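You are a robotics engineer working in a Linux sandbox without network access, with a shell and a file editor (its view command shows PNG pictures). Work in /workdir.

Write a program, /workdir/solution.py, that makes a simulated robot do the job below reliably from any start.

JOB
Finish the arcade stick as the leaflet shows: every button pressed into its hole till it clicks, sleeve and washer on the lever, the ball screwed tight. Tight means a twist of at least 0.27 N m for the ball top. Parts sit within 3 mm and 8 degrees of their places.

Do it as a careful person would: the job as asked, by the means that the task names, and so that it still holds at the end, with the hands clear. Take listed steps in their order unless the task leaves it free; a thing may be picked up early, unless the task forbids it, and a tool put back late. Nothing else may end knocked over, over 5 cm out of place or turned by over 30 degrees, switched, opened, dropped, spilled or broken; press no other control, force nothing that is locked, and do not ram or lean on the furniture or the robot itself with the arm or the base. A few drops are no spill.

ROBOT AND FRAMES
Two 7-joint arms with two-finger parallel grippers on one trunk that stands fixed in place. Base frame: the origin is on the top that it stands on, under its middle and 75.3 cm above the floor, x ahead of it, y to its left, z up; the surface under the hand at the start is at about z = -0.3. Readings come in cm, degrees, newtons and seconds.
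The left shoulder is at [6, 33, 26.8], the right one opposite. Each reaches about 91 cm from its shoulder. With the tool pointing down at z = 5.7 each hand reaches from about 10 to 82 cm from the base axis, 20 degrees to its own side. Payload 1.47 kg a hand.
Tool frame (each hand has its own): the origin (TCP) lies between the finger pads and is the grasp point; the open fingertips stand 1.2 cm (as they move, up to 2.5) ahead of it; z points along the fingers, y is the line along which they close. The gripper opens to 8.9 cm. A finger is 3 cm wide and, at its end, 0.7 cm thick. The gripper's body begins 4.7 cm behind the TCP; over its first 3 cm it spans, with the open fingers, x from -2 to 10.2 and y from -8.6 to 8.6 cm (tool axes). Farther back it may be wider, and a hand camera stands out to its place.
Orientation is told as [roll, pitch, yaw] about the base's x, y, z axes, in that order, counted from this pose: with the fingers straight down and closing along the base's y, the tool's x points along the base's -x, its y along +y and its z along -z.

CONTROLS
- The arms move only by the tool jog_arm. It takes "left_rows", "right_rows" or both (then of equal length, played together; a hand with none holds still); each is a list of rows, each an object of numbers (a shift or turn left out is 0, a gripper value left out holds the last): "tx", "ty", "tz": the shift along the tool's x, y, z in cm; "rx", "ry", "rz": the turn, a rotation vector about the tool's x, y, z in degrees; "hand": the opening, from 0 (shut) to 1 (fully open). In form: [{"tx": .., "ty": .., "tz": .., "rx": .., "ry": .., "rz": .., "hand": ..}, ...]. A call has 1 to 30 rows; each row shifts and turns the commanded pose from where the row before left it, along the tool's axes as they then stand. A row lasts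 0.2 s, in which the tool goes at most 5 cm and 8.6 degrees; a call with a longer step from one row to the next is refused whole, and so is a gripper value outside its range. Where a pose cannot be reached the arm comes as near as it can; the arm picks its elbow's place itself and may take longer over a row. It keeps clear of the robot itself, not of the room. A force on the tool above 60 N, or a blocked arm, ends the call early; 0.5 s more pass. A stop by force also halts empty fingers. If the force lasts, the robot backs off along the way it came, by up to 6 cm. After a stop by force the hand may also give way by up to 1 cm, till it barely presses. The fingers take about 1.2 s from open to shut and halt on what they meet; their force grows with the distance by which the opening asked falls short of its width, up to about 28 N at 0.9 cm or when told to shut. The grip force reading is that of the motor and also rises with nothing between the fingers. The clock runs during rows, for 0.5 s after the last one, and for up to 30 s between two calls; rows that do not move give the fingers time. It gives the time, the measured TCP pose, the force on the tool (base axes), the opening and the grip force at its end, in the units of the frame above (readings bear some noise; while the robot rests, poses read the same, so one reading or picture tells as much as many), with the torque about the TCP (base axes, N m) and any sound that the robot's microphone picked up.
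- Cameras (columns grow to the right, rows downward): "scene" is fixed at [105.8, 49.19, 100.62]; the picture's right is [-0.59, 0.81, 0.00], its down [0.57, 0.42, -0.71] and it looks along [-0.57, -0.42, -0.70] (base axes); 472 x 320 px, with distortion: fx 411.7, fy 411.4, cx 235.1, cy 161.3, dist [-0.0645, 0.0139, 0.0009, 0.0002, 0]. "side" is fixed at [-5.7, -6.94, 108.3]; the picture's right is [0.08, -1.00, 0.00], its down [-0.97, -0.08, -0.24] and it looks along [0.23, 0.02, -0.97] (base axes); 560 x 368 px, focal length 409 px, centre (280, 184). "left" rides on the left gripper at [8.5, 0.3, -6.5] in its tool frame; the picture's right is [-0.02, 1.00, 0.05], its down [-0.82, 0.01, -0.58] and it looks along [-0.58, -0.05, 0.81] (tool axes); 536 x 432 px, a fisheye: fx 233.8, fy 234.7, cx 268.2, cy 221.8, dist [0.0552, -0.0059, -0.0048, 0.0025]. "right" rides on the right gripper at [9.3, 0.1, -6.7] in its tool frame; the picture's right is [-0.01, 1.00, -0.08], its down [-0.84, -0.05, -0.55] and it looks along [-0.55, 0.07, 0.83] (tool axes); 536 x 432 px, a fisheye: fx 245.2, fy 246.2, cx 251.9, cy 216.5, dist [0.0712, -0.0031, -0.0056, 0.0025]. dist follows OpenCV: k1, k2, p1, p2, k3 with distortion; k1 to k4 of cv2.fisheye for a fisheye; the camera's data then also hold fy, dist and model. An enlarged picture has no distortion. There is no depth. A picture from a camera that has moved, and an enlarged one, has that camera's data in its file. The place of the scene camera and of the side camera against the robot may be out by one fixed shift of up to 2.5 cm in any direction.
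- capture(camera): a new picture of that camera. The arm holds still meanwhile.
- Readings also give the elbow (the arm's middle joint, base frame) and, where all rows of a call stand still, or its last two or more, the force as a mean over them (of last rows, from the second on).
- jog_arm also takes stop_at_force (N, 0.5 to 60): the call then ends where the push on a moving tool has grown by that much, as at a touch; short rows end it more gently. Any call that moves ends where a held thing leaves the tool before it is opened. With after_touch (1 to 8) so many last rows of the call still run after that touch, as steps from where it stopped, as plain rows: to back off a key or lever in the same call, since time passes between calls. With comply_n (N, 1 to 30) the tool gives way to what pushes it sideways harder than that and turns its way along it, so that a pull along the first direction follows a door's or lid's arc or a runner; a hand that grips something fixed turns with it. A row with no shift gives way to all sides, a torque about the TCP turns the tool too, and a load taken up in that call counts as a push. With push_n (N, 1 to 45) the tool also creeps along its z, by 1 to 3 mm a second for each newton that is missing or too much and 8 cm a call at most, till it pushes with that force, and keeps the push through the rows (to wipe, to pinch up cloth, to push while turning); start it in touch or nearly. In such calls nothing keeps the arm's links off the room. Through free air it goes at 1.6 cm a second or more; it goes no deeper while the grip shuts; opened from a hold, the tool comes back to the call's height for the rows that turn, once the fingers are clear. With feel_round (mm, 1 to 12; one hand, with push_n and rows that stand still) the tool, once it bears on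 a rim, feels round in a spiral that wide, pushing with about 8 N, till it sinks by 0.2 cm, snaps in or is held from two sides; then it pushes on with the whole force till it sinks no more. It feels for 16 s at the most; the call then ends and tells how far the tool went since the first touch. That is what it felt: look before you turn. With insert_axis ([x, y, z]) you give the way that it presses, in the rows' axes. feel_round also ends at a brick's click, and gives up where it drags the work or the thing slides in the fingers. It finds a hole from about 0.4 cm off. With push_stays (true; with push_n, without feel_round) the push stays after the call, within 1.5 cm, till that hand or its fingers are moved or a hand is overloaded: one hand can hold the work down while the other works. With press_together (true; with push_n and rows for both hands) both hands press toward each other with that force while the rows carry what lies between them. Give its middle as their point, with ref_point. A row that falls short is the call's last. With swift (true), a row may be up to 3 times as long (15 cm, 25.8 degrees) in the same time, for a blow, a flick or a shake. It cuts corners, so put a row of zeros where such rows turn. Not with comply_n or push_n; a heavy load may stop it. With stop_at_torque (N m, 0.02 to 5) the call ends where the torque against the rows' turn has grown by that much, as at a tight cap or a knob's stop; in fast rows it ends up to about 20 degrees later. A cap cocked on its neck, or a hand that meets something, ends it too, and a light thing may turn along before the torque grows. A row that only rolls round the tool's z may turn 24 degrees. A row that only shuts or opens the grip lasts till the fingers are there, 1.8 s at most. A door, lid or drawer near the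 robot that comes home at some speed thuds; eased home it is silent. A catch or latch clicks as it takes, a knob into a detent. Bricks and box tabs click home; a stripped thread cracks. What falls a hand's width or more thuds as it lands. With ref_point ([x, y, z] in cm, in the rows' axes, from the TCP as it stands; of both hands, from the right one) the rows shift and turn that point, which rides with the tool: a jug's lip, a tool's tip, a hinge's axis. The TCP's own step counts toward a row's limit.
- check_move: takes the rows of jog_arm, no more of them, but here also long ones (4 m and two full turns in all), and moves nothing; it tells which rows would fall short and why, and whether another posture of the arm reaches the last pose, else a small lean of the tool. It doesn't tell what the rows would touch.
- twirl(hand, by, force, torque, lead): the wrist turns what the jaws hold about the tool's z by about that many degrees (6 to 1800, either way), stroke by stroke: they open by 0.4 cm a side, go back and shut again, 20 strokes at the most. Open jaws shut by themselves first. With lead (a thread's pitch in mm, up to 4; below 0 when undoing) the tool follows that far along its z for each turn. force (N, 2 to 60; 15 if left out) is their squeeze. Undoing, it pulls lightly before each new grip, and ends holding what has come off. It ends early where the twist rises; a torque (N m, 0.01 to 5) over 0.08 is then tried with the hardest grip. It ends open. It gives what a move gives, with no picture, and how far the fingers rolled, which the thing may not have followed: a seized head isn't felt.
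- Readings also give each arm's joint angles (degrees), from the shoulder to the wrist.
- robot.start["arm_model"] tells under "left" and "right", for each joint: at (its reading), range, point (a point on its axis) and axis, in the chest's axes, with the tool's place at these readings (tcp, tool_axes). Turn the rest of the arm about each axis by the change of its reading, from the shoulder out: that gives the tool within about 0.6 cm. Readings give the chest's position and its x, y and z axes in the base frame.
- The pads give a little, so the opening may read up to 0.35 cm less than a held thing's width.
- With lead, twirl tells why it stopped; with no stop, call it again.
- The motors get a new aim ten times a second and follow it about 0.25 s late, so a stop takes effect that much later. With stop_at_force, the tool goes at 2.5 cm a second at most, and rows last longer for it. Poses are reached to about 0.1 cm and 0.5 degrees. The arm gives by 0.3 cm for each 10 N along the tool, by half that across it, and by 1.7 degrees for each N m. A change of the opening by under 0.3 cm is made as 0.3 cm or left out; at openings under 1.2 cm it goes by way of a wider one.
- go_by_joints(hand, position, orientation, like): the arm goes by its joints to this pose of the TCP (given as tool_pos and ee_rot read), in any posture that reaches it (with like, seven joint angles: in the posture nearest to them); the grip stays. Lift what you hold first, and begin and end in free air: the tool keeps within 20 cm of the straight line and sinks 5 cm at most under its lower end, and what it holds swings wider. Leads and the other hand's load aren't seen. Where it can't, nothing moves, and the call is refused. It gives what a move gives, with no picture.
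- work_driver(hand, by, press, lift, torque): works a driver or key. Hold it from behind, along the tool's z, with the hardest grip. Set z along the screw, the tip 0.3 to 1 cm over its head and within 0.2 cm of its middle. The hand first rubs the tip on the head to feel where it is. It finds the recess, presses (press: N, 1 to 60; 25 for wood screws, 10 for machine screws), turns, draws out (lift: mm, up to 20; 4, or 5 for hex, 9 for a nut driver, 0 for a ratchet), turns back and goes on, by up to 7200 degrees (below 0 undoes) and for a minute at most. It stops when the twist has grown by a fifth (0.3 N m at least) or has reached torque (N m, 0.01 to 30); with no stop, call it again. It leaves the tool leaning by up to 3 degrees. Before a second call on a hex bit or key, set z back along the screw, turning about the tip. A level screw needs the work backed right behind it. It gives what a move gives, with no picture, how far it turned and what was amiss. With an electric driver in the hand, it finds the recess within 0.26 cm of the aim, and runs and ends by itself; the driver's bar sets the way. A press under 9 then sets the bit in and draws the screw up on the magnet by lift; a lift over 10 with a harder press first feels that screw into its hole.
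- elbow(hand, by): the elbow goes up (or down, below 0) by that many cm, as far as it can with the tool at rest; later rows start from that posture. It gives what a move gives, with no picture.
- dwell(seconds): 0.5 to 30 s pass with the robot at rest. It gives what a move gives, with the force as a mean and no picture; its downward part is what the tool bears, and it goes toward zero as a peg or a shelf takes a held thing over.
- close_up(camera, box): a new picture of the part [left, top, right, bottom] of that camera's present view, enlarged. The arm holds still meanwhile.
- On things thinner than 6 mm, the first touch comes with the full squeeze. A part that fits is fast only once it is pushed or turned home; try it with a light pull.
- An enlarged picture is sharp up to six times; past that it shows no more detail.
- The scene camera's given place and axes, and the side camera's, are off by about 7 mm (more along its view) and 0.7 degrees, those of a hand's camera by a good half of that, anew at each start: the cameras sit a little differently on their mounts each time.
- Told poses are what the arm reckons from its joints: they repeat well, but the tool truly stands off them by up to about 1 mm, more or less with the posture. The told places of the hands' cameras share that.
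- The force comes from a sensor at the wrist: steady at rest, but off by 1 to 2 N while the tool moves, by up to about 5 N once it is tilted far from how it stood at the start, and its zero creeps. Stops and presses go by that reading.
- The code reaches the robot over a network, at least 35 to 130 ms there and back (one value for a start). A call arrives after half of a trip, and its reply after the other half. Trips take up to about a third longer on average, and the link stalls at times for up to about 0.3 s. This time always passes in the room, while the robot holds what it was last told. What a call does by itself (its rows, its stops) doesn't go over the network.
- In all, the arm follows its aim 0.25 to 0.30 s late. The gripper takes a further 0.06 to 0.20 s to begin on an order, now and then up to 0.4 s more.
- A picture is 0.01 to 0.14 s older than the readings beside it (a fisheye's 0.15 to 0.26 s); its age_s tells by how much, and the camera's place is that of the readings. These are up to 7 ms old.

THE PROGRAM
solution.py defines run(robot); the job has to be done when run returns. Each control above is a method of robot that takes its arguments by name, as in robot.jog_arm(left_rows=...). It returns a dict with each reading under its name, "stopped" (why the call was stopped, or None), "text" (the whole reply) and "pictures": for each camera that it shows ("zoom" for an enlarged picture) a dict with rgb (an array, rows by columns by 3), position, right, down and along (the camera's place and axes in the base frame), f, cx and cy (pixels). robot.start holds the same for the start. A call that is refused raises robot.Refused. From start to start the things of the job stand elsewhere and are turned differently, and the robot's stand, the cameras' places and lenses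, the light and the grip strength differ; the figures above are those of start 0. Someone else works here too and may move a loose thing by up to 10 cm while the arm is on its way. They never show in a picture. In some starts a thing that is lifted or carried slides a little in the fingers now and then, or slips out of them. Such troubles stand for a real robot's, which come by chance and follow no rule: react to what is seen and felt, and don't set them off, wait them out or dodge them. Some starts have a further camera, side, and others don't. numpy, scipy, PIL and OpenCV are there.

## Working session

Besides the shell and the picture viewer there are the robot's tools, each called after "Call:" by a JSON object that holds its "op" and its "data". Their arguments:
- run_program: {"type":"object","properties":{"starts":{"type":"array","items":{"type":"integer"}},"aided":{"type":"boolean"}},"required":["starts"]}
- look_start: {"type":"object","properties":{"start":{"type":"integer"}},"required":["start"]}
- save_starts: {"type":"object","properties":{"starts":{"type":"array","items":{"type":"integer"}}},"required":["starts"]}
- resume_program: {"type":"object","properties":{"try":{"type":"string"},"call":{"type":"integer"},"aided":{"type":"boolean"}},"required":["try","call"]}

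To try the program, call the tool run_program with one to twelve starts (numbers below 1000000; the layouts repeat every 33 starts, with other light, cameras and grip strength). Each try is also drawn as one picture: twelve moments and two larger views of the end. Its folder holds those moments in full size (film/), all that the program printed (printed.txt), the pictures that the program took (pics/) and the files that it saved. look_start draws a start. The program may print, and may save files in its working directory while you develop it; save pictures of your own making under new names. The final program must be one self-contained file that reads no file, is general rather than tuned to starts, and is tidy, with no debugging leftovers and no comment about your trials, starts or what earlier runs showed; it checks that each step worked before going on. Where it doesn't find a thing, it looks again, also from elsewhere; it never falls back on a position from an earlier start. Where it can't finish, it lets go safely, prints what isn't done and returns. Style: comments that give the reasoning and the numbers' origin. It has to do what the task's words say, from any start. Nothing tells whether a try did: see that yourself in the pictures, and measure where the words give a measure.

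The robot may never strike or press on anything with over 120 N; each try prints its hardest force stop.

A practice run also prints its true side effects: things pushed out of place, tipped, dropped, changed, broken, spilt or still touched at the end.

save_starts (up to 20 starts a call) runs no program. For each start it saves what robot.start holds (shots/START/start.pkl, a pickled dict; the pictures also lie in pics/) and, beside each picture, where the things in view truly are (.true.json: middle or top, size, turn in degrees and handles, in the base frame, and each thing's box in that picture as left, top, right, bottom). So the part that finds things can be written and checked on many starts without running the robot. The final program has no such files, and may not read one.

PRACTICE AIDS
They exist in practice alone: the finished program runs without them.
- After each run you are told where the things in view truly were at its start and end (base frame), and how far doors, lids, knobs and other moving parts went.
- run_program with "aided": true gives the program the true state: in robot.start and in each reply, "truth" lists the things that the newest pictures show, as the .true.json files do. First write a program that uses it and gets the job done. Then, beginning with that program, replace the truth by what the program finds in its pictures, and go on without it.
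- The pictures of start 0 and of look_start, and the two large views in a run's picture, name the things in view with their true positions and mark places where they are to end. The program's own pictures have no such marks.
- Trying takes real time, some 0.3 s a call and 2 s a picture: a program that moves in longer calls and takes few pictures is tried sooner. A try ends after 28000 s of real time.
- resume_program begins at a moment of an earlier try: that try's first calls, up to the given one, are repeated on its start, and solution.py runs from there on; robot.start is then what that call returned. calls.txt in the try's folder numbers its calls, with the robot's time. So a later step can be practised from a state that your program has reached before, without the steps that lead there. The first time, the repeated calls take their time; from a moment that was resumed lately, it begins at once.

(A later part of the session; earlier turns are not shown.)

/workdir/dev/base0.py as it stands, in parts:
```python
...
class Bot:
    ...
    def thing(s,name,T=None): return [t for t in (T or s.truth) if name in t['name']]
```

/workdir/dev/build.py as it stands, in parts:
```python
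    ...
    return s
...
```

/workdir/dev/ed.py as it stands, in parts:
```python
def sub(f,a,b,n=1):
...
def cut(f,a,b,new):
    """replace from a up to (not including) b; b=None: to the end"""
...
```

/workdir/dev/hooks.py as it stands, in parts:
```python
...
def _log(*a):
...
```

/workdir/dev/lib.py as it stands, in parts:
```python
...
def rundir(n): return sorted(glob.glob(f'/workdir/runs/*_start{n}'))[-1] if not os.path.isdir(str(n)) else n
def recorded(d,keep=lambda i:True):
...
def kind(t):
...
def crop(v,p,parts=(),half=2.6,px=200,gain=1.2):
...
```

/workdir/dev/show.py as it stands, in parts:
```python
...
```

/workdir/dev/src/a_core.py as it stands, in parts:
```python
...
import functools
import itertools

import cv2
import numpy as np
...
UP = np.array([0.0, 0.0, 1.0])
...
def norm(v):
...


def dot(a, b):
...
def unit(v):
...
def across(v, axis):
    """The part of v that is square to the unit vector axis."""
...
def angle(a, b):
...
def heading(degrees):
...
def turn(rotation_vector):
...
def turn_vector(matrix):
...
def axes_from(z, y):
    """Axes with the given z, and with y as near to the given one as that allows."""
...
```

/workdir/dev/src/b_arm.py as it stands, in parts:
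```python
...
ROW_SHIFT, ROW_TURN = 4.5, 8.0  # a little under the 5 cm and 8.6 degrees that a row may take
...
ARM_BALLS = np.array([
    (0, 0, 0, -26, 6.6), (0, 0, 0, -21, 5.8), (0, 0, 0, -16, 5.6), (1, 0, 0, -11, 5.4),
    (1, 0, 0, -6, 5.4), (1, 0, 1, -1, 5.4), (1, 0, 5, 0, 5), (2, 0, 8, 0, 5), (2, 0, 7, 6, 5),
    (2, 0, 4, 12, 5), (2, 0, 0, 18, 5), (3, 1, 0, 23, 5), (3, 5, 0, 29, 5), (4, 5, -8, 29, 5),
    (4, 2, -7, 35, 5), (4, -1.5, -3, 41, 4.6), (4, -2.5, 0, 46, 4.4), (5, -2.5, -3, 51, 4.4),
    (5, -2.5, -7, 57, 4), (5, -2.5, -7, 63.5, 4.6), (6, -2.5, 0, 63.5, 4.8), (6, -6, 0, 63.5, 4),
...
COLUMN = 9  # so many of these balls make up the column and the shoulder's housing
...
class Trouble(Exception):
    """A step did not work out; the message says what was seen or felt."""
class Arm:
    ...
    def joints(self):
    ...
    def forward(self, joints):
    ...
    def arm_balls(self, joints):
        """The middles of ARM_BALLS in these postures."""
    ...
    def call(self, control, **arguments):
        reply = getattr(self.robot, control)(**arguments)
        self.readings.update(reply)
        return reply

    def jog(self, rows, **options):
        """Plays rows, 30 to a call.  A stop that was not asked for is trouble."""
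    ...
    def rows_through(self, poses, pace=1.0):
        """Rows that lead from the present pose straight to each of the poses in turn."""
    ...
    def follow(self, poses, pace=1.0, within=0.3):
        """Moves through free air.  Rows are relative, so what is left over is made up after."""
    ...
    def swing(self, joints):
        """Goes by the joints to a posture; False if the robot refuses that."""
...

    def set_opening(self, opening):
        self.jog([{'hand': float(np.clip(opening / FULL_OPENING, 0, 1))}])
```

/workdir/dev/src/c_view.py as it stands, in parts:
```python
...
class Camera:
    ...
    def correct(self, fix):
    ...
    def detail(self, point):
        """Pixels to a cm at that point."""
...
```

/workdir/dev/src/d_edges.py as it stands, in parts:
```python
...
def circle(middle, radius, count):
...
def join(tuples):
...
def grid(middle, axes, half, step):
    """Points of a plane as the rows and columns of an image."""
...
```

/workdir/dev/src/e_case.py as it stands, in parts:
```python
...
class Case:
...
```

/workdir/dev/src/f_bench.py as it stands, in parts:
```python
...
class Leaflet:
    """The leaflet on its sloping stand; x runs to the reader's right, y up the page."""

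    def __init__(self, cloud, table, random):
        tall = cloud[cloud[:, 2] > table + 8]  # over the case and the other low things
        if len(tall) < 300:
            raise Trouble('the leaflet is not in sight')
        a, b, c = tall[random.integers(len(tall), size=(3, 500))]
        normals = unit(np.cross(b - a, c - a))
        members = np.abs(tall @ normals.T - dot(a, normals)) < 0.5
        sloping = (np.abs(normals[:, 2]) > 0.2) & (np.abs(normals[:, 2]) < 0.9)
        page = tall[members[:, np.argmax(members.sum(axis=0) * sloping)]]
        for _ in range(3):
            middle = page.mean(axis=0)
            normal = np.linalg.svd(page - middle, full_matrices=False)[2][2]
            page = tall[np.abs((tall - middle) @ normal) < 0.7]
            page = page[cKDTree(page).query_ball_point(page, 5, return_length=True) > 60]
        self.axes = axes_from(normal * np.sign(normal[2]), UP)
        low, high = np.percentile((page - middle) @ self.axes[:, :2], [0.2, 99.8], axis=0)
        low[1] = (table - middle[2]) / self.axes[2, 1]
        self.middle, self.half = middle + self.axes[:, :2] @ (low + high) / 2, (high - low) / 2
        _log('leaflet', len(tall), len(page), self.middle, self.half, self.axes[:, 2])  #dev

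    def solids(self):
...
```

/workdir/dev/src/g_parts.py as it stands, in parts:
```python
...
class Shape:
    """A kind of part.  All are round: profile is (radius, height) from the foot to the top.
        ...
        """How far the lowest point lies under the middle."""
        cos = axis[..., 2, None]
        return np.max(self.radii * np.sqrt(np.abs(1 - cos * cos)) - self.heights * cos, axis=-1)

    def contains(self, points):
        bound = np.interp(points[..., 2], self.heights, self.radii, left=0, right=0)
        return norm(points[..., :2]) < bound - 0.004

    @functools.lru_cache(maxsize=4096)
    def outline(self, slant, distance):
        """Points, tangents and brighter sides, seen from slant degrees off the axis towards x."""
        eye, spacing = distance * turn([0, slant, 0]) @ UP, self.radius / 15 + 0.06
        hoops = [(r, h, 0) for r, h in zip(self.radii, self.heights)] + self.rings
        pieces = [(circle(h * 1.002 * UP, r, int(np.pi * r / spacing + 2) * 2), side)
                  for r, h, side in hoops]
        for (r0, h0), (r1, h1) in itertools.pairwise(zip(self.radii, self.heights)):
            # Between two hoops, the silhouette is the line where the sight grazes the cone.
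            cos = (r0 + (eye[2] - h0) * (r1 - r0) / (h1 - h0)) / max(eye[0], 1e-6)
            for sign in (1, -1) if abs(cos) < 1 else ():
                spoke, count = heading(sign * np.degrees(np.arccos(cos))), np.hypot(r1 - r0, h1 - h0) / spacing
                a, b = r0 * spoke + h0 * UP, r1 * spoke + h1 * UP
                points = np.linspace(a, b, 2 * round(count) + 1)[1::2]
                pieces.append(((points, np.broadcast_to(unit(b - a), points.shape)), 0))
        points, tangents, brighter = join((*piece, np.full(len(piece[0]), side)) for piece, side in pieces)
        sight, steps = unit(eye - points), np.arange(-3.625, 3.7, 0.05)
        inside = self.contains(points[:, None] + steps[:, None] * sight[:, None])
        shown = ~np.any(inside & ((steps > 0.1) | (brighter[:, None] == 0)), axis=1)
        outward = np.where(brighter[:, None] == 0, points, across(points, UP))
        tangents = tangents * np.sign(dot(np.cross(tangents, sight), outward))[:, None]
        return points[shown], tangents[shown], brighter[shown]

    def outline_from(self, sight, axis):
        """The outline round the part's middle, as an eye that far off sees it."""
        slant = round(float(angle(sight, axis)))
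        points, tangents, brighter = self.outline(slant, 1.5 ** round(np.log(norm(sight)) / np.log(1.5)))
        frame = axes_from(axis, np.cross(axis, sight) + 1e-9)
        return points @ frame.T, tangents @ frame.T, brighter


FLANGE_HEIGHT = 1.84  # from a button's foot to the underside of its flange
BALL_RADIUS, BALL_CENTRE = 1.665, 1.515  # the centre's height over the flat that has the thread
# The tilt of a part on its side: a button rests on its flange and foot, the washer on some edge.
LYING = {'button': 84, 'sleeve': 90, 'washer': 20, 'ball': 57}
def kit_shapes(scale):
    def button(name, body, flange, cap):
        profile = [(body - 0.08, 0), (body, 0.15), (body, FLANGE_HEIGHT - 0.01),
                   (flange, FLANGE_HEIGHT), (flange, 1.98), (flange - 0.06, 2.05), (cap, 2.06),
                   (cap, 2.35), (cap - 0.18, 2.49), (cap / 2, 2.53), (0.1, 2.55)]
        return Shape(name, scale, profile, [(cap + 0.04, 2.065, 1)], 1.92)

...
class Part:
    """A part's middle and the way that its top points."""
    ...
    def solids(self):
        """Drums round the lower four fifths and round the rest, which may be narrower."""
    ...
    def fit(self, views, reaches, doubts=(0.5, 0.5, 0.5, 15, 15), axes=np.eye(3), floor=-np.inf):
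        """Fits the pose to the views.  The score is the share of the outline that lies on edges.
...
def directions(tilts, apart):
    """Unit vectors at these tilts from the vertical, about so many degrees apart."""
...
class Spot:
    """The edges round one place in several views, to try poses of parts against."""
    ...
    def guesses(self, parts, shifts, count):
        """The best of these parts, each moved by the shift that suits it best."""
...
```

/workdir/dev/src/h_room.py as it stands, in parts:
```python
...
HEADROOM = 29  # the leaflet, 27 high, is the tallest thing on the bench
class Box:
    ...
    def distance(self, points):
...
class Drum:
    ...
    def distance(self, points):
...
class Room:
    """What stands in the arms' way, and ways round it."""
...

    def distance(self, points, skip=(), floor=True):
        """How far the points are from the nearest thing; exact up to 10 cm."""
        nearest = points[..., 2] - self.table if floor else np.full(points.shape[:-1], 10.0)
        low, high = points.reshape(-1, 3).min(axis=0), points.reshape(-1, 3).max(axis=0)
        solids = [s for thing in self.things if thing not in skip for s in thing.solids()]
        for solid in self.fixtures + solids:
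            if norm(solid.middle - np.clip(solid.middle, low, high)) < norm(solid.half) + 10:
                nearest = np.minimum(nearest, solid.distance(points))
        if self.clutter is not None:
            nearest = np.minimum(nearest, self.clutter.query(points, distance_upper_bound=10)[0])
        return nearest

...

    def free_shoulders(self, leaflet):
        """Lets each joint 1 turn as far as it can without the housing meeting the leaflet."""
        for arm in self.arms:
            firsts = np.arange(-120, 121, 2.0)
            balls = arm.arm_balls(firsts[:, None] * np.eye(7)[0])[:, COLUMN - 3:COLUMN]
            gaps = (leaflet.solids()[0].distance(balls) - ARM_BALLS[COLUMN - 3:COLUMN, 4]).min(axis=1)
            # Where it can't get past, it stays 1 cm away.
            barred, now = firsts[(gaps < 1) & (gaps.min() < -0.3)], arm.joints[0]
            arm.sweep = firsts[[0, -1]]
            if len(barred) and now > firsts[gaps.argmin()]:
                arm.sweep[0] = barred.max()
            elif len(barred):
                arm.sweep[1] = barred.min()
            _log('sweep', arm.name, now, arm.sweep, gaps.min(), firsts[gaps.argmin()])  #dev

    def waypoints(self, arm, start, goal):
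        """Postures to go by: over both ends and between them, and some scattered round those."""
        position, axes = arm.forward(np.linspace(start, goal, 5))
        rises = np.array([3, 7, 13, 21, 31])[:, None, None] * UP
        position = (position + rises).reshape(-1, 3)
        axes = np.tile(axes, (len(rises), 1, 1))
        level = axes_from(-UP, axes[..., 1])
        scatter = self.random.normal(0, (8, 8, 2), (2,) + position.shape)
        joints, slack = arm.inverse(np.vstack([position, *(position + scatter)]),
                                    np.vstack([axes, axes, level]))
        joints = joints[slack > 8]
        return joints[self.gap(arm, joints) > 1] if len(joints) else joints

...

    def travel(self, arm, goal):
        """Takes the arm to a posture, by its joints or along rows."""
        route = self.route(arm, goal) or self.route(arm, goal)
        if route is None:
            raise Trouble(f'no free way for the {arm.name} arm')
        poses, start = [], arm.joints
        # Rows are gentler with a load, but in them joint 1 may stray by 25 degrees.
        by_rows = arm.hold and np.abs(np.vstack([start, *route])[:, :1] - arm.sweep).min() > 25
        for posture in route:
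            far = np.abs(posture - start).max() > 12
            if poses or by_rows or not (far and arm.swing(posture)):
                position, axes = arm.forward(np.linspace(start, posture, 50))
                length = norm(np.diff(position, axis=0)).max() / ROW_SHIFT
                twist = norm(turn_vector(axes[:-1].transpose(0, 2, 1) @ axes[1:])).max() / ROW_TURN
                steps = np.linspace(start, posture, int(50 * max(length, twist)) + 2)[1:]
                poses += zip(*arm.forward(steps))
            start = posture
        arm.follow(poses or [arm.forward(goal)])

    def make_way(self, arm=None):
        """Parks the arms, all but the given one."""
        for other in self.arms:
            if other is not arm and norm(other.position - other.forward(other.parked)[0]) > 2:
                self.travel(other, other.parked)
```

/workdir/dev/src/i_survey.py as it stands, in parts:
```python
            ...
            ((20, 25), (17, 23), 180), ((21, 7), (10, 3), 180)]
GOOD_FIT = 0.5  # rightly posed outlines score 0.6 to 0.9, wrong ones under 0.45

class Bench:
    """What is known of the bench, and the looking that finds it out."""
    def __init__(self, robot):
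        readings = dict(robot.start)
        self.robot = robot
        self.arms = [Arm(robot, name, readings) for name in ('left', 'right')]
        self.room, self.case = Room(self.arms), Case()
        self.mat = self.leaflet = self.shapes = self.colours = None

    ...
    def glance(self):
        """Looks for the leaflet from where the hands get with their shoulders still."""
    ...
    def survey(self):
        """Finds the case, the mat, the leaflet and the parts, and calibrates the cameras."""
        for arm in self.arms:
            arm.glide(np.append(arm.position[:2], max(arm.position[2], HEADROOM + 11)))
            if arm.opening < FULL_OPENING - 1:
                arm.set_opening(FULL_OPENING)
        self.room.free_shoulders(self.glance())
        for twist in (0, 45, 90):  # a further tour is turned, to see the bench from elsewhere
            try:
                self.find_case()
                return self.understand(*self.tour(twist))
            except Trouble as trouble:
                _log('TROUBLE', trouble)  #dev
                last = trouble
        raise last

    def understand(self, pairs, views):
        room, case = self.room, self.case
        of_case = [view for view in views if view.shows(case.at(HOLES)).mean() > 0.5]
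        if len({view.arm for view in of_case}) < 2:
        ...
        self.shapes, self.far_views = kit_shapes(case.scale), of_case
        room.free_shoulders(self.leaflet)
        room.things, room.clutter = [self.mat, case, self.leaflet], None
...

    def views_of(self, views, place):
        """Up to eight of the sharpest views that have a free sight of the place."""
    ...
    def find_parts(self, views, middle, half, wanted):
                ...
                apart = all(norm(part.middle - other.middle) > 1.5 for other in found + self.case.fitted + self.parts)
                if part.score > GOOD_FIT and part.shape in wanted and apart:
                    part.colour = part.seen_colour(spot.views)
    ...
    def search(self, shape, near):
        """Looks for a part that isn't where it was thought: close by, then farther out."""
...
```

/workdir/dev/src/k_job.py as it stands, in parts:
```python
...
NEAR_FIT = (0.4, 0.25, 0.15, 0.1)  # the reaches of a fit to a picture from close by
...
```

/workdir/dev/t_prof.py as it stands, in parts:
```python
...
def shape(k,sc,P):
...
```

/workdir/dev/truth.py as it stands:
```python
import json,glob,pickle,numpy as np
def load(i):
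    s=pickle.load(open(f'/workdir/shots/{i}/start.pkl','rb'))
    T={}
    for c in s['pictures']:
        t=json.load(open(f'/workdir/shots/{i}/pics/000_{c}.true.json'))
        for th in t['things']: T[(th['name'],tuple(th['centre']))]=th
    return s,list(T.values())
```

```bash
cd /workdir/dev; export OMP_NUM_THREADS=1; cat > t_parts.py <<'E'
from lib import *
def survey_views(n):
    s,A,V=recorded(n,lambda i:i<175); b=Bench.__new__(Bench); b.arms=A; b.room=Room(A); b.case=Case()
    V=[v for v in V if ('survey' in v.where or 'picture' in v.where) and 'glance' not in v.where and 'collect' not in v.where]; F=[v for v in V if v.bend is not None]
    k=0
    while not b.case.search(F[k:k+1],F[k].eye,(50,50)): k+=1
    F=F[k+1:]; Z=[v for v in V if v.bend is None]; return s,b,F,Z
def bench(n):
    s,b,F,Z=survey_views(n); b.look_round=lambda *a,**k: []; b.understand(list(zip(F[::2],F[1::2])),Z); return s,b,F,Z
if __name__=='__main__':
  import lib
  for n in sys.argv[1:]:
    lines=[]; lib._log=lambda *a: lines.append(a); t=time.time(); s,b,F,Z=bench(n); T={(t['name'],tuple(np.round(np.array(t['centre'][:2])/3))):t for v in F for t in v.truth or [] if kind(t)!='case'}.values() or [t for t in load(int(n)%33)[1] if kind(t)!='case']
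    print(n,'time',round(time.time()-t),[(a[0],round(float(a[2] if a[0]=='calibrated' else a[1]),2)) for a in lines if a[0] in('calibrated','mat','plan','thread')],len(b.parts),'clutter',b.room.clutter.n); o=[]
    for t in T:
        q=min(b.parts,key=lambda q:norm(q.middle-t['centre'])); e=norm(q.middle-t['centre']); o.append((round(q.score,2),kind(t)[:2]))
        if e>.35 or kind(t) not in q.shape.name or abs(q.tilt-t['tilt'])>5: print('   OFF',t['name'],t['centre'],t['tilt'],q.shape.name,q.middle,round(q.tilt),[(a[1],a[2][:6],round(a[4]),round(float(a[5]),2)) for a in lines if a[0]=='   not' and norm(a[3]-t['centre'])<1.5])
    print('  ',*['%s%.2f'%(k,x) for x,k in sorted(o)[:6]]); print('   not:',[(a[1],a[2][:6],a[3].round().astype(int).tolist(),round(float(a[5]),2)) for a in sorted([a for a in lines if a[0]=='   not'],key=lambda a:-a[5])[:4]])
E
sed -i 's/^GOOD_FIT = 0.5 /GOOD_FIT = 0.5 /' src/i_survey.py; python3 - <<'E'
from ed import *
sub('i',"if part.score > GOOD_FIT and part.shape in wanted and apart:","if part.score > 0.6 and part.shape in wanted and apart:")
E
(python3 t_parts.py 71 44 > /tmp/a.txt 2>&1 &  python3 t_parts.py 90 77 > /tmp/b.txt 2>&1; wait); cat /tmp/a.txt /tmp/b.txt | cut -c1-260
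```

```text
71 time 25 [('calibrated', 0.93), ('mat', 0.5), ('plan', 0.83), ('thread', 0.0)] 14 clutter 35125
   OFF small white pushbutton [50.0, -20.2, 1.2] 180 large button [ 50.64 -14.98   1.58] 84 [(2, 'small ', 172, 0.43)]
   la0.69 sl0.70 sm0.73 wa0.74 ba0.75 la0.76
   not: [(2, 'small ', [64, 14, 6], 0.55), (2, 'small ', [83, -24, 3], 0.54), (2, 'small ', [61, 14, 6], 0.5), (2, 'small ', [50, -20, 1], 0.43)]
44 time 16 [('calibrated', 0.84), ('mat', 0.46), ('plan', 0.22), ('plan', 0.83)] 14 clutter 43674
   OFF ball top [75.3, 21.7, 0.8] 0 large button [72.31 13.55  0.51] 0 [(0, 'ball', 0, 0.58), (0, 'large ', 8, 0.44), (1, 'ball', 0, 0.58), (2, 'ball', 0, 0.58)]
   sm0.60 wa0.61 sl0.67 sm0.67 la0.71 la0.76
   not: [(0, 'ball', [75, 22, 1], 0.58), (1, 'ball', [75, 22, 1], 0.58), (2, 'ball', [75, 22, 1], 0.58), (0, 'large ', [75, 22, 1], 0.44)]
90 time 23 [('calibrated', 0.79), ('mat', 0.5), ('plan', 0.72)] 13 clutter 15873
   OFF shaft sleeve [33.6, -1.0, -0.2] 90 large button [ 50.87 -11.3    1.21] 0 [(1, 'sleeve', 86, 0.54)]
   OFF ball top [21.0, 33.5, 0.8] 153 washer [34.58 29.42  1.24] 0 [(0, 'large ', 13, 0.57), (0, 'ball', 0, 0.54), (0, 'washer', 11, 0.38), (1, 'ball', 0, 0.54), (2, 'ball', 0, 0.54)]
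   la0.61 sm0.65 sm0.65 la0.67 la0.71 sl0.71
   not: [(0, 'large ', [21, 33, 0], 0.57), (1, 'sleeve', [34, -1, 0], 0.54), (0, 'ball', [21, 33, 1], 0.54), (1, 'ball', [21, 33, 1], 0.54)]
77 time 13 [('calibrated', 0.96), ('mat', 0.47), ('plan', 0.81), ('thread', 0.0)] 15 clutter 24098
   wa0.62 ba0.63 sl0.68 sm0.71 sm0.72 la0.76
   not: [(0, 'small ', [46, 4, 6], 0.42), (0, 'large ', [55, 10, 6], 0.39), (0, 'large ', [55, 7, 6], 0.38), (0, 'small ', [46, 8, 6], 0.37)]
```

```bash
cd /workdir/dev; export OMP_NUM_THREADS=1; cat > t3.py <<'E'
from t_parts import *
VERB[0]=False
rows=[]
for n,name,p,ax in ((71,'small button',[50.0,-20.2,1.35],-UP),(44,'ball',[75.3,21.7,0.85],UP),(90,'sleeve',[33.6,-1,-.3],heading(10))):
    s,b,F,Z=bench(n); p=np.array(p); vs=b.views_of(Z,p); q=Part(b.shapes[name],p,ax); print(q.fit(vs,(0.3,.2,.15)),q.middle,q.tilt,[round(copy.copy(q).fit([v],NEAR_FIT,(.5,.5,.02,1,1)),2) for v in vs],[round(v.detail(p)) for v in vs],[round(v.grain,1) for v in vs])
    ims=[crop(v,p,[q] if k else [],half=2.3,px=160) for v in vs[:4] for k in (0,1)]
    ims=[cv2.resize(i,(160,160)) for i in ims]
    while len(ims)<8: ims.append(ims[0]*0)
    rows.append(np.hstack(ims))
cv2.imwrite('m.png',np.vstack(rows))
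E
python3 t3.py
```

```text
0.49511437617200915 [ 49.99 -20.16   1.08] 168.46568332544516 [np.float64(0.51), np.float64(0.58), np.float64(0.45), np.float64(0.46)] [21, 19, 19, 14] [np.float32(2.0), np.float32(2.1), np.float32(2.0), np.float32(2.0)]
0.563036233934339 [75.34 21.8   0.85] 0.00011590272055459876 [np.float64(0.7), np.float64(0.67), np.float64(0.72), np.float64(0.5), np.float64(0.44), np.float64(0.67), np.float64(0.63)] [22, 21, 19, 18, 18, 17, 17] [np.float32(1.1), np.float32(1.1), np.float32(1.3), np.float32(1.0), np.float32(1.1), np.float32(1.3), np.float32(1.0)]
0.5258046872593996 [33.57 -1.06 -0.28] 86.92142593456647 [np.float64(0.67), np.float64(0.49), np.float64(0.49), np.float64(0.53), np.float64(0.56), np.float64(0.56), np.float64(0.72), np.float64(0.53)] [21, 19, 19, 18, 18, 18, 17, 17] [np.float32(2.2), np.float32(1.9), np.float32(1.8), np.float32(2.4), np.float32(1.6), np.float32(2.4), np.float32(2.5), np.float32(2.2)]
```

View /workdir/dev/m.png

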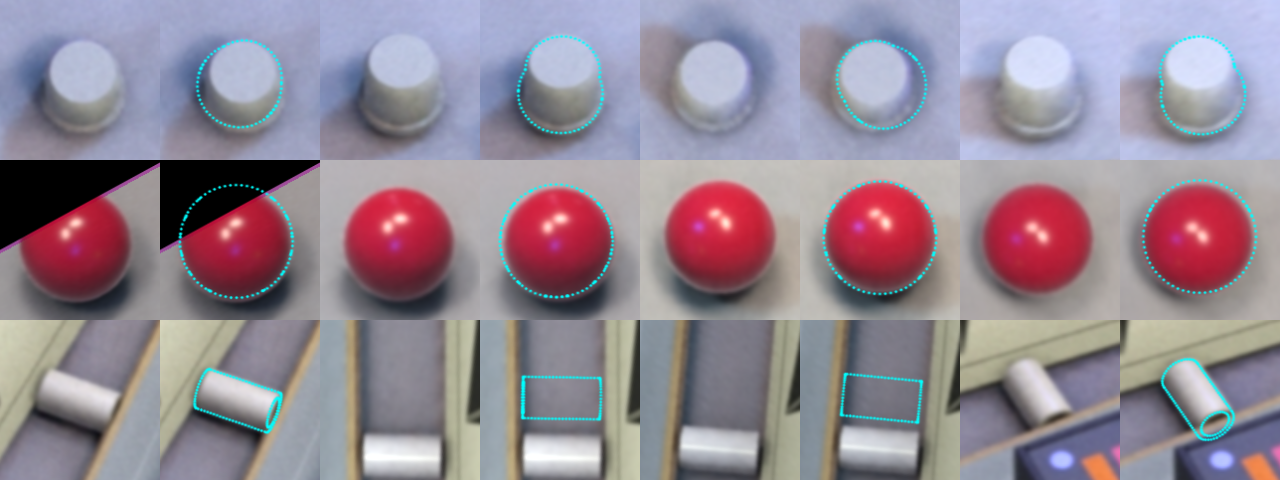

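```bash
cd /workdir/dev; export OMP_NUM_THREADS=1; python3 show.py 77 568 589 washer sleeve | cut -c1-250 | grep -v close_up; grep -h "lowered" ../runs/013_start3[69]/log.txt ../runs/013_start44/log.txt | grep -v " 0.69 \| 0.7 \| 0.68 " | cut -c1-120 | tail -20
```

```text
568 772.1 lower/glide l  [54.56, -1.04, 10.95] [0.0, 0.0, -90.1] [0.2, 0.4, 0.2] 3.39 |  ('shaft sleev', [54.5, -1.0, 5.6], -73.0, 0) ('dust washer', [54.5, -1.1, 8.9], 47.0, 0)
569 773.3 <genexpr>/lower/feel l {'stop_at_force': 4} [54.61, -1.04, 10.06] [0.0, 0.0, -90.1] [0.3, 0.4, 0.4] 3.39 |  ('shaft sleev', [54.5, -1.0, 5.6], -73.0, 0) ('dust washer', [54.6, -1.1, 8.0], 47.0, 0)
571 776.5 <genexpr>/lower/feel l {'stop_at_force': 5} [54.65, -1.15, 8.77] [0.0, 0.0, -90.1] [0.3, 0.3, 1.0] 3.39 | the force on the tool changed by as much ('shaft sleev', [54.5, -1.1, 5.6], -73.0, 0) ('dust washer', [54.6, -1.2, 6.8], 47.0, 1)
572 782.2 <genexpr>/lower l  [54.61, -1.12, 8.75] [0.1, 0.0, -90.1] [0.8, 0.6, 3.5] 3.39 |  ('shaft sleev', [54.5, -1.1, 5.6], -73.0, 3) ('dust washer', [54.6, -1.2, 6.7], 47.0, 1)
573 783.6 <genexpr>/lower/feel l {'stop_at_force': 5} [54.55, -1.12, 8.77] [0.3, -0.1, -90.1] [0.7, 0.5, 1.5] 3.39 | the force on the tool changed by as much ('shaft sleev', [54.5, -1.1, 5.6], -73.0, 2) ('dust washer', [54.5, -1.2, 6.8], 47.0, 1)
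574 789.4 <genexpr>/lower l  [54.58, -1.12, 8.61] [0.1, -0.4, -90.0] [1.0, -0.6, 0.3] 3.39 |  ('shaft sleev', [54.5, -1.0, 5.7], -88.0, 0) ('dust washer', [54.5, -1.2, 6.6], 47.0, 1)
575 790.8 <genexpr>/lower/feel l {'stop_at_force': 5} [54.62, -1.08, 8.44] [0.0, -0.4, -90.0] [0.3, 0.5, 0.3] 3.39 | the force on the tool changed by as much ('shaft sleev', [54.6, -1.1, 5.6], -88.0, 0) ('dust washer', [54.6, -1.1, 6.4], 47.0, 1)
576 792.5 lower/glide l  [54.52, -1.08, 12.51] [0.1, -0.4, -90.0] [0.3, 0.3, 0.3] 3.39 |  ('shaft sleev', [54.6, -1.1, 5.6], -88.0, 0) ('dust washer', [54.5, -1.1, 10.5], 47.0, 1)
577 793.8 hover/travel l  [54.52, -1.07, 12.5] [0.0, -0.4, -90.0] [0.2, 0.3, 0.3] 3.39 |  ('shaft sleev', [54.6, -1.1, 5.6], -88.0, 0) ('dust washer', [54.5, -1.1, 10.5], 47.0, 1)
580 795.2 lower/glide l  [54.6, -1.07, 11.0] [0.0, -0.4, -90.0] [0.5, 0.6, 0.4] 3.39 |  ('shaft sleev', [54.6, -1.1, 5.6], -88.0, 0) ('dust washer', [54.6, -1.1, 9.0], 47.0, 1)
581 796.5 <genexpr>/lower/feel l {'stop_at_force': 4} [54.56, -1.14, 10.11] [0.2, 0.1, -90.0] [0.4, 0.5, 0.6] 3.39 |  ('shaft sleev', [54.6, -1.1, 5.6], -88.0, 0) ('dust washer', [54.5, -1.2, 8.1], 47.0, 1)
583 799.8 <genexpr>/lower/feel l {'stop_at_force': 5} [54.68, -1.21, 8.77] [0.2, 0.1, -90.0] [0.3, 0.5, 1.0] 3.39 | the force on the tool changed by as much ('shaft sleev', [54.6, -1.1, 5.6], -88.0, 0) ('dust washer', [54.6, -1.2, 6.8], 47.0, 1)
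584 805.6 <genexpr>/lower l  [54.66, -1.17, 8.75] [0.3, 0.0, -90.0] [0.2, 0.1, 3.4] 3.39 |  ('shaft sleev', [54.6, -1.1, 5.6], -88.0, 3) ('dust washer', [54.6, -1.2, 6.7], 47.0, 2)
585 807.2 <genexpr>/lower/feel l {'stop_at_force': 5} [54.63, -1.17, 8.59] [0.2, 0.1, -90.0] [0.5, 0.4, 0.5] 3.39 | the force on the tool changed by as much ('shaft sleev', [54.6, -1.1, 5.6], -88.0, 0) ('dust washer', [54.6, -1.2, 6.6], 46.0, 17)
586 813.0 <genexpr>/lower l  [54.64, -1.13, 8.41] [0.2, 0.1, -90.1] [0.2, 0.4, 0.3] 3.39 |  ('shaft sleev', [54.6, -1.1, 5.6], -88.0, 0) ('dust washer', [54.6, -1.2, 6.4], 46.0, 17)
587 814.9 <genexpr>/lower/feel l {'stop_at_force': 5} [54.56, -1.14, 7.49] [0.2, 0.1, -90.0] [0.3, 0.4, 0.5] 3.39 |  ('shaft sleev', [54.6, -1.1, 5.6], -88.0, 0) ('dust washer', [54.5, -1.2, 5.5], 46.0, 17)
588 816.1 set_opening l  [54.56, -1.14, 7.47] [0.2, 0.1, -90.0] [0.6, 0.3, 0.4] 4.0 |  ('shaft sleev', [54.6, -1.1, 5.6], -88.0, 0) ('dust washer', [54.5, -1.1, 4.6], 48.0, 0)
589 817.9 rise/glide l  [54.5, -1.12, 12.52] [0.2, 0.1, -90.0] [0.4, 0.4, 0.2] 4.0 |  ('shaft sleev', [54.6, -1.1, 5.6], -88.0, 0) ('dust washer', [54.5, -1.1, 4.6], 48.0, 0)
[372] lowered False [0.04, -0.03, 0.0] [-0.2, 0.0, 0.0]
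[405] lowered True [0.01, 0.01, 0.53] [-0.3, 0.0, 0.2]
[433] lowered False [-0.05, -0.02, -0.01] [-0.8, -2.6, -0.3]
[458] lowered False [0.03, 0.02, 0.01] [0.6, -0.5, -0.4]
[481] lowered True [-0.0, 0.02, 1.69] [-0.2, -0.2, -0.2]
[505] lowered False [0.05, 0.06, -0.0] [0.1, 0.1, 0.0]
[527] lowered True [0.05, -0.02, 0.36] [0.5, -0.2, -0.9]
[299] lowered False [-0.03, 0.04, -0.03] [-0.2, -0.2, -0.5]
[323] lowered False [0.05, -0.02, 0.09] [-0.9, 0.1, 0.9]
[347] lowered False [0.02, -0.01, 0.01] [0.0, -0.1, -0.5]
[395] lowered False [0.02, -0.09, -0.0] [-0.4, -0.3, 0.7]
[420] lowered False [-0.01, -0.0, 0.06] [0.0, 0.0, 0.0]
[445] lowered True [0.01, -0.03, 0.18] [-0.1, 0.0, 0.6]
[471] lowered True [-0.01, 0.02, 0.53] [0.0, 0.1, -0.5]
[498] lowered False [-0.06, -0.02, -0.01] [-0.4, 0.0, -0.3]
[522] lowered False [-0.03, -0.02, -0.11] [-0.2, 0.0, -0.3]
[547] lowered False [-0.03, -0.01, 0.04] [0.8, -2.6, 1.2]
[571] lowered True [0.07, 0.07, 0.97] [1.5, -1.1, -0.7]
[592] lowered True [0.05, -0.06, 1.19] [0.2, -0.3, 0.3]
[613] lowered True [0.05, -0.02, 0.53] [-0.8, -0.4, 0.3]
```

```bash
cd /workdir/dev; cat > p1.py <<'E'
from ed import *
# ---- arm
sub('b','''    def set_opening(self, opening):''','''    def push(self, forces):
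        """Presses straight down with one force after another, till it clicks, and lets up again.

        The arm yields in its joints, by about 0.05 cm a newton upwards and 0.012 outwards.  That
        would shove the work along, so the aim goes inwards as much, and gives way to what is left.
        """
        idle, clicks, total = self.force, self.readings['clicks'], np.zeros(3)
        inward = unit(across(self.shoulder - self.position, UP))
        for force in forces:
            load = self.force - idle
            shift = (force - load[2]) * (0.012 * inward - 0.05 * UP) + 0.015 * across(load, UP)
            self.jog(self.rows_through([(self.position + shift, self.axes)], 0.06))
            total += shift
            _log('push', force, (self.force - idle) @ axes_from(UP, inward), total @ axes_from(UP, inward), self.position, round(norm(across(self.shoulder - self.position, UP))))  #dev
            if self.readings['clicks'] > clicks:
                break
        self.jog(self.rows_through([(self.position - total, self.axes)], 0.15))

    def set_opening(self, opening):''')
sub('b','''        self.readings.update(reply)
        return reply''','''        self.readings.update(reply)
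        self.readings['clicks'] += bool(re.search('heard:.*(snap|click)', reply['text']))
        return reply''')
sub('a','import itertools\n','import itertools\nimport re\n')
sub('i','readings = dict(robot.start)','readings = dict(robot.start, clicks=0)')
# ---- leaflet
sub('f','''        low[1] = (table - middle[2]) / self.axes[2, 1]
''','''        low[1] = (table - middle[2]) / self.axes[2, 1]
        # What is missing of its width, as a blank or hidden end, may be on either side.
        low[0], high[0] = min(low[0], high[0] - self.WIDTH), max(high[0], low[0] + self.WIDTH)
''')
sub('f','''y up the page."""
''','''y up the page."""
    WIDTH = 43  # an A3 page and its board
''')
cut('h','    def free_shoulders','    def waypoints','''    def free_shoulders(self, leaflet, doubt):
        """Lets each joint 1 turn as far as it can without the housing meeting the leaflet."""
        firsts, housing = np.arange(-120, 121, 2.0), slice(COLUMN - 3, COLUMN)
        for arm in self.arms:
            balls = arm.arm_balls(firsts[:, None] * np.eye(7)[0])[:, housing]
            gaps = (leaflet.solids()[0].distance(balls) - ARM_BALLS[housing, 4]).min(axis=1) - doubt
            # Where it can't get past, it stays 1 cm away, on the side where it is.
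            barred = firsts[(gaps < 1) & (gaps.min() < 0)]
            arm.sweep = firsts[[0, -1]]
            if len(barred) and arm.joints[0] > barred.min():
                arm.sweep[0] = barred.max()
            elif len(barred):
                arm.sweep[1] = barred.min()
            _log('sweep', arm.name, arm.joints[0], arm.sweep, gaps.min(), firsts[gaps.argmin()])  #dev

''')
cut('h','    def travel','    def make_way','''    def travel(self, arm, goal):
        """Takes the arm to a posture: by its joints, or along rows if it is near or that fails."""
        route = self.route(arm, goal) or self.route(arm, goal)  # its waypoints are drawn anew
        if route is None:
            raise Trouble(f'no free way for the {arm.name} arm')
        poses, start = [], arm.joints
        for posture in route:
            if poses or np.abs(posture - start).max() < 12 or not arm.swing(posture):
                position, axes = arm.forward(np.linspace(start, posture, 50))
                turns = turn_vector(axes[:-1].transpose(0, 2, 1) @ axes[1:])
                rows = np.maximum(norm(np.diff(position, axis=0)) / ROW_SHIFT, norm(turns) / ROW_TURN)
                steps = np.linspace(start, posture, int(50 * rows.max()) + 2)[1:]
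                poses += zip(*arm.forward(steps))
            start = posture
        arm.follow(poses or [arm.forward(goal)])

''')
sub('i','self.room.free_shoulders(self.glance())','self.room.free_shoulders(self.glance(), 2.5)')
sub('i','room.free_shoulders(self.leaflet)','room.free_shoulders(self.leaflet, 0)')
E
python3 p1.py; grep -h "sweep" ../runs/01[34]*/log.txt | cut -c1-100
```

```text
[13] sweep left 85.3 [-120.0, 120.0] 3.63 -52.0
[13] sweep right 29.4 [-120.0, 120.0] 17.84 -46.0
[152] sweep left -61.7 [-120.0, 120.0] 0.21 -80.0
[152] sweep right 37.7 [-120.0, 120.0] 18.56 -46.0
[13] sweep left 68.8 [-120.0, 120.0] 5.54 -24.0
[13] sweep right 43.2 [-120.0, 120.0] 6.9 -34.0
[148] sweep left -62.3 [-44.0, 120.0] -0.53 -66.0
[148] sweep right 25.8 [-120.0, 120.0] 8.23 -32.0
[13] sweep left 38.5 [-120.0, 120.0] 5.59 -22.0
[13] sweep right 25.7 [-120.0, 120.0] 6.97 -38.0
[146] sweep left -61.3 [-120.0, -78.0] -2.03 -44.0
[146] sweep right 40.0 [-120.0, 120.0] 5.3 -42.0
```

```bash
cd /workdir/dev; cat > p2.py <<'E'
from ed import *
cut('g','    @functools.lru_cache(maxsize=4096)','    def outline_from','''    @functools.lru_cache(maxsize=4096)
    def outline(self, slant, distance):
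        """Points, tangents and brighter sides, seen from slant degrees off the axis towards x."""
        def hoop(radius, height):
            return circle(height * 1.002 * UP, radius, int(np.pi * radius / spacing + 2) * 2)

        def unhidden(points, start):
            """Whether the lines of sight miss the part, from start in front of the points on."""
            lines = np.arange(start, 3.7, 0.05)[:, None, None] * unit(eye - points)
            return ~self.contains(points + lines).any(axis=0)

        eye, spacing = distance * turn([0, slant, 0]) @ UP, self.radius / 15 + 0.06
        profile = list(zip(self.radii, self.heights))
        lines = [hoop(*corner) for corner in profile]
        for (r0, h0), (r1, h1) in itertools.pairwise(profile):
            # Between two hoops, the silhouette is the line where the sight grazes the cone.
            cos = (r0 + (eye[2] - h0) * (r1 - r0) / (h1 - h0)) / max(eye[0], 1e-6)
            for sign in (1, -1) if abs(cos) < 1 else ():
                spoke = heading(sign * np.degrees(np.arccos(cos)))
                a, b = r0 * spoke + h0 * UP, r1 * spoke + h1 * UP
                points = np.linspace(a, b, 2 * round(norm(b - a) / spacing) + 1)[1::2]
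                lines.append((points, np.broadcast_to(unit(b - a), points.shape)))
        points, tangents = join(lines)
        tangents = tangents * np.sign(dot(np.cross(tangents, eye - points), points))[:, None]
        pieces = [(points, tangents, np.zeros(len(points)), unhidden(points, -3.625))]
        for radius, height, side in self.rings:
            if height * eye[2] > 0:  # it lies on the end that faces the eye
                points, tangents = hoop(radius, height)
                pieces.append((points, tangents * np.sign(height), np.full(len(points), side),
                               unhidden(points, 0.125)))
        points, tangents, brighter, shown = join(pieces)
        return points[shown], tangents[shown], brighter[shown]

''')
sub('g','[(cap + 0.04, 2.065, 1)], 1.92)','[(cap + 0.04, 2.065, 1), (body - 0.08, 0, 0)], 1.92)')
sub('h','''    def distance(self, points, skip=(), floor=True):''','''    def add_clutter(self, points):
        """Takes whatever the points lie on to be solid right down to the table."""
        columns = np.vstack([points - drop * UP for drop in np.arange(0, HEADROOM, 1.5)])
        known = [] if self.clutter is None else [self.clutter.data]
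        self.clutter = cKDTree(np.vstack([columns[columns[:, 2] > self.table], *known]))

    def add(self, thing):
        """Adds a thing in place of its points, which matching spreads up to 1.5 cm round it."""
        points = self.clutter.data
        away = np.min([solid.distance(points) for solid in thing.solids()], axis=0)
        self.clutter = cKDTree(points[away > 1.7])
        self.things.append(thing)

    def distance(self, points, skip=(), floor=True):''')
E
python3 p2.py; cat > t3.py <<'E'
from t_parts import *
VERB[0]=False
s,b,F,Z=bench(71); p=np.array([50.0,-20.2,1.35]); vs=b.views_of(Z,p); ims=[]
for foot,h in ((.08,.15),(.15,.3),(.2,.3),(.2,.6),(.25,.5),(.15,1.),(.2,1.5)):
    body,flange,cap=1.10,1.275,.89
    profile=[(body-foot,0),(body,h),(body,FLANGE_HEIGHT-0.01),(flange,FLANGE_HEIGHT),(flange,1.98),(flange-0.06,2.05),(cap,2.06),(cap,2.35),(cap-0.18,2.49),(cap/2,2.53),(0.1,2.55)]
    sh=Shape('small button',b.case.scale,profile,[(body-foot,0,0)],1.92); q=Part(sh,p,-UP); print(foot,h,q.fit(vs,(0.3,.2,.15),(.5,.5,.5,1,1)),q.middle,q.tilt)
    if foot in(.08,) or (foot,h)==(.2,.6): ims.append(np.hstack([cv2.resize(crop(v,p,[q],half=2,px=320),(320,320)) for v in vs[:4]]))
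cv2.imwrite('m.png',np.vstack(ims))
E
OMP_NUM_THREADS=1 python3 t3.py
```

```text
0.08 0.15 0.40275661805094853 [ 50.11 -20.09   1.17] 178.43366967492867
0.15 0.3 0.6355129952209254 [ 50.13 -20.11   1.27] 179.41298377655465
0.2 0.3 0.5093901429422495 [ 50.15 -20.09   1.32] 178.42064229164964
0.2 0.6 0.5621775366436221 [ 50.13 -20.1    1.34] 178.60288045954232
0.25 0.5 0.4637242870878457 [ 50.16 -20.08   1.43] 177.98317219981809
0.15 1.0 0.7304284020333126 [ 50.15 -20.1    1.32] 179.61987505884863
0.2 1.5 0.536254863782604 [ 50.12 -20.11   1.31] 179.3527654890744
```

View /workdir/dev/m.png

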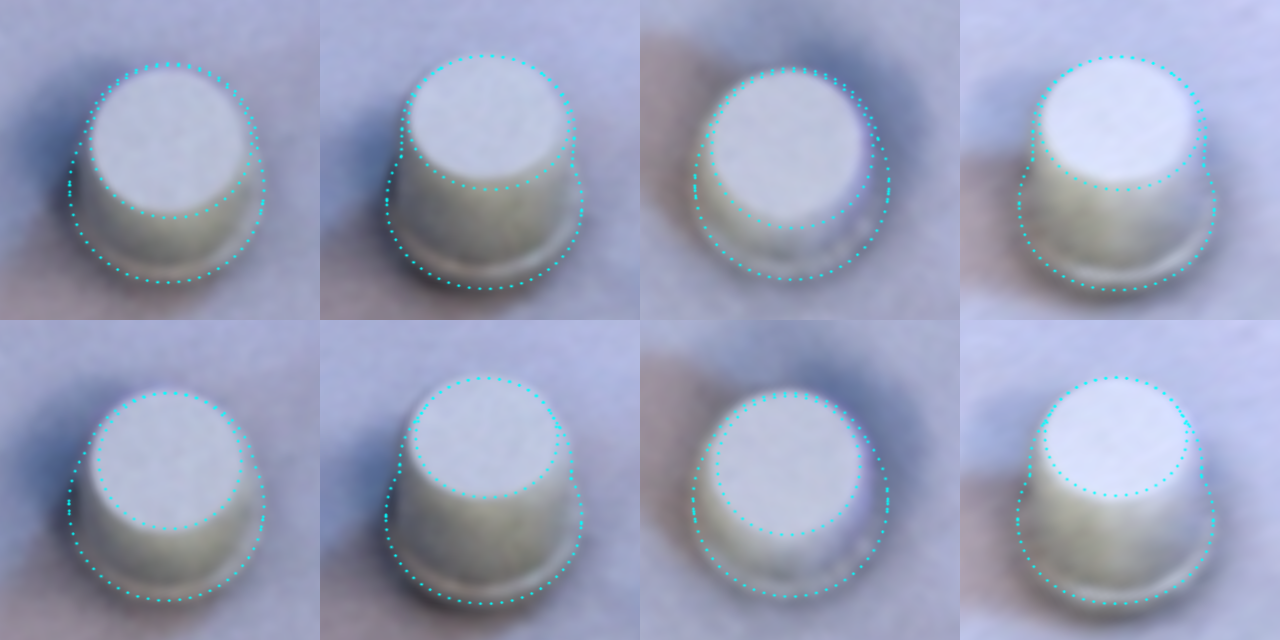

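```bash
cd /workdir/dev; export OMP_NUM_THREADS=1; cat > t3.py <<'E'
from t_parts import *
VERB[0]=False
def state(n,call):
    fs=sorted(glob.glob(rundir(n)+'/state*.pkl'),key=lambda f:int(re.findall(r'state(\d+)',f)[0])); f=[f for f in fs if int(re.findall(r'state(\d+)',f)[0])>=call][0]; return pickle.load(open(f,'rb'))
data={'small':[],'large':[]}
for n,calls in ((77,(175,198,217,223,236,311,336,360,384)),(71,(188,1470,1476,1478,1484))):
    s,A,V=recorded(n,lambda i:i in calls); d=state(n,172); shapes=kit_shapes(d['case'][2])
    for v in V:
        v.correct(d['fix'][v.arm is A[1]]); mid=v.eye+v.rows[2]*16
        t=min([t for t in v.truth if 'button' in t['name']],key=lambda t:angle(t['centre']-v.eye,v.rows[2])); sh=shapes[kind(t)+' button']; p=np.array(t['centre'])
        g=Spot([v],p).guesses([Part(sh,p,a) for a in directions([t['tilt']],8)],grid(0,np.eye(3),(.4,.4),.1).reshape(-1,3),3); q=max(g,key=lambda q:q.fit([v],NEAR_FIT,(.5,.5,.03,5,5)))
        data[kind(t)].append((v,q,d['case'][2])); print(n,v.call,kind(t),t['tilt'],round(q.score,2),end='; ')
ims=[]
for k,(body0,flange,cap) in (('small',(1.10,1.275,.89)),('large',(1.38,1.56,1.17))):
    R=[]
    for db,foot,h in itertools.product((0,-.03,-.06),(.08,.12,.16,.2),(.15,.3,.5,.8,1.3)):
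        body=body0+db
        profile=[(body0-foot,0),(body,h),(body,FLANGE_HEIGHT-0.01),(flange,FLANGE_HEIGHT),(flange,1.98),(flange-0.06,2.05),(cap,2.06),(cap,2.35),(cap-0.18,2.49),(cap/2,2.53),(0.1,2.55)]
        qs=[Part(Shape('x button',sc,profile,[(cap+.04,2.065,1),(body0-foot,0,0)],1.92),q.middle,q.axis) for v,q,sc in data[k]]
        sc=[q.fit([x[0]],(.15,.1,.1),(.5,.5,.03,5,5)) for q,x in zip(qs,data[k])]; R.append((np.mean(sc),db,foot,h,np.round(sc,2),qs))
    print(k,R[0][:5])
    R.sort(key=lambda r:-r[0])
    for r in R[:5]: print('   ',r[:5])
    pick=[i for i,x in enumerate(data[k]) if x[1].tilt>30][:2]+[0]
    ims+=[cv2.resize(crop(data[k][i][0],R[0][5][i].middle,[R[0][5][i]],half=2.1,px=400),(400,400)) for i in (pick+[3])[:3]]
cv2.imwrite('m.png',np.vstack([np.hstack(ims[:3]),np.hstack(ims[3:])]))
E
python3 t3.py
```

```text
77 175 small 0 0.9; 77 198 small 0 0.92; 77 217 large 0 0.0; 77 223 large 0 0.76; 77 236 small 0 0.91; 77 311 large 0 0.93; 77 336 large 0 0.96; 77 360 large 0 0.9; 77 384 large 0 0.79; 71 188 small 0 0.95; 71 1470 large 83 0.9; 71 1476 large 84 0.93; 71 1478 large 84 0.91; 71 1484 large 0 0.95; small (np.float64(0.9288333203785828), 0, 0.08, 0.15, array([0.91, 0.92, 0.93, 0.96]))
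    (np.float64(0.9288333203785828), 0, 0.08, 0.15, array([0.91, 0.92, 0.93, 0.96]))
    (np.float64(0.9261310272156443), 0, 0.12, 0.15, array([0.91, 0.92, 0.92, 0.96]))
    (np.float64(0.9261310272156443), 0, 0.16, 0.15, array([0.91, 0.92, 0.92, 0.96]))
    (np.float64(0.9261310272156443), 0, 0.2, 0.15, array([0.91, 0.92, 0.92, 0.96]))
    (np.float64(0.8955902335290168), -0.03, 0.12, 0.15, array([0.86, 0.89, 0.9 , 0.93]))
large (np.float64(0.8118026096004138), 0, 0.08, 0.15, array([0.  , 0.76, 0.94, 0.96, 0.91, 0.85, 0.9 , 0.93, 0.91, 0.95]))
    (np.float64(0.8118026096004138), 0, 0.08, 0.15, array([0.  , 0.76, 0.94, 0.96, 0.91, 0.85, 0.9 , 0.93, 0.91, 0.95]))
    (np.float64(0.8087485269940942), 0, 0.12, 0.15, array([0.  , 0.75, 0.94, 0.96, 0.91, 0.84, 0.9 , 0.93, 0.9 , 0.95]))
    (np.float64(0.8080820828191871), 0, 0.16, 0.15, array([0.  , 0.74, 0.94, 0.96, 0.91, 0.84, 0.9 , 0.93, 0.9 , 0.95]))
    (np.float64(0.8069380265958699), 0, 0.2, 0.15, array([0.  , 0.73, 0.94, 0.96, 0.91, 0.84, 0.9 , 0.93, 0.9 , 0.95]))
    (np.float64(0.7880885470769243), 0, 0.08, 0.3, array([0.  , 0.76, 0.9 , 0.93, 0.87, 0.75, 0.9 , 0.93, 0.89, 0.95]))Traceback (most recent call last):
  File "/workdir/dev/t3.py", line 26, in <module>
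    cv2.imwrite('m.png',np.vstack([np.hstack(ims[:3]),np.hstack(ims[3:])]))
                        ~~~~~~~~~^^^^^^^^^^^^^^^^^^^^^^^^^^^^^^^^^^^^^^^^^
    return _nx.concatenate(arrs, 0, dtype=dtype, casting=casting)
           ~~~~~~~~~~~~~~~^^^^^^^^^^^^^^^^^^^^^^^^^^^^^^^^^^^^^^^
ValueError: all the input array dimensions except for the concatenation axis must match exactly, but along dimension 1, the array at index 0 has size 1200 and the array at index 1 has size 800
```

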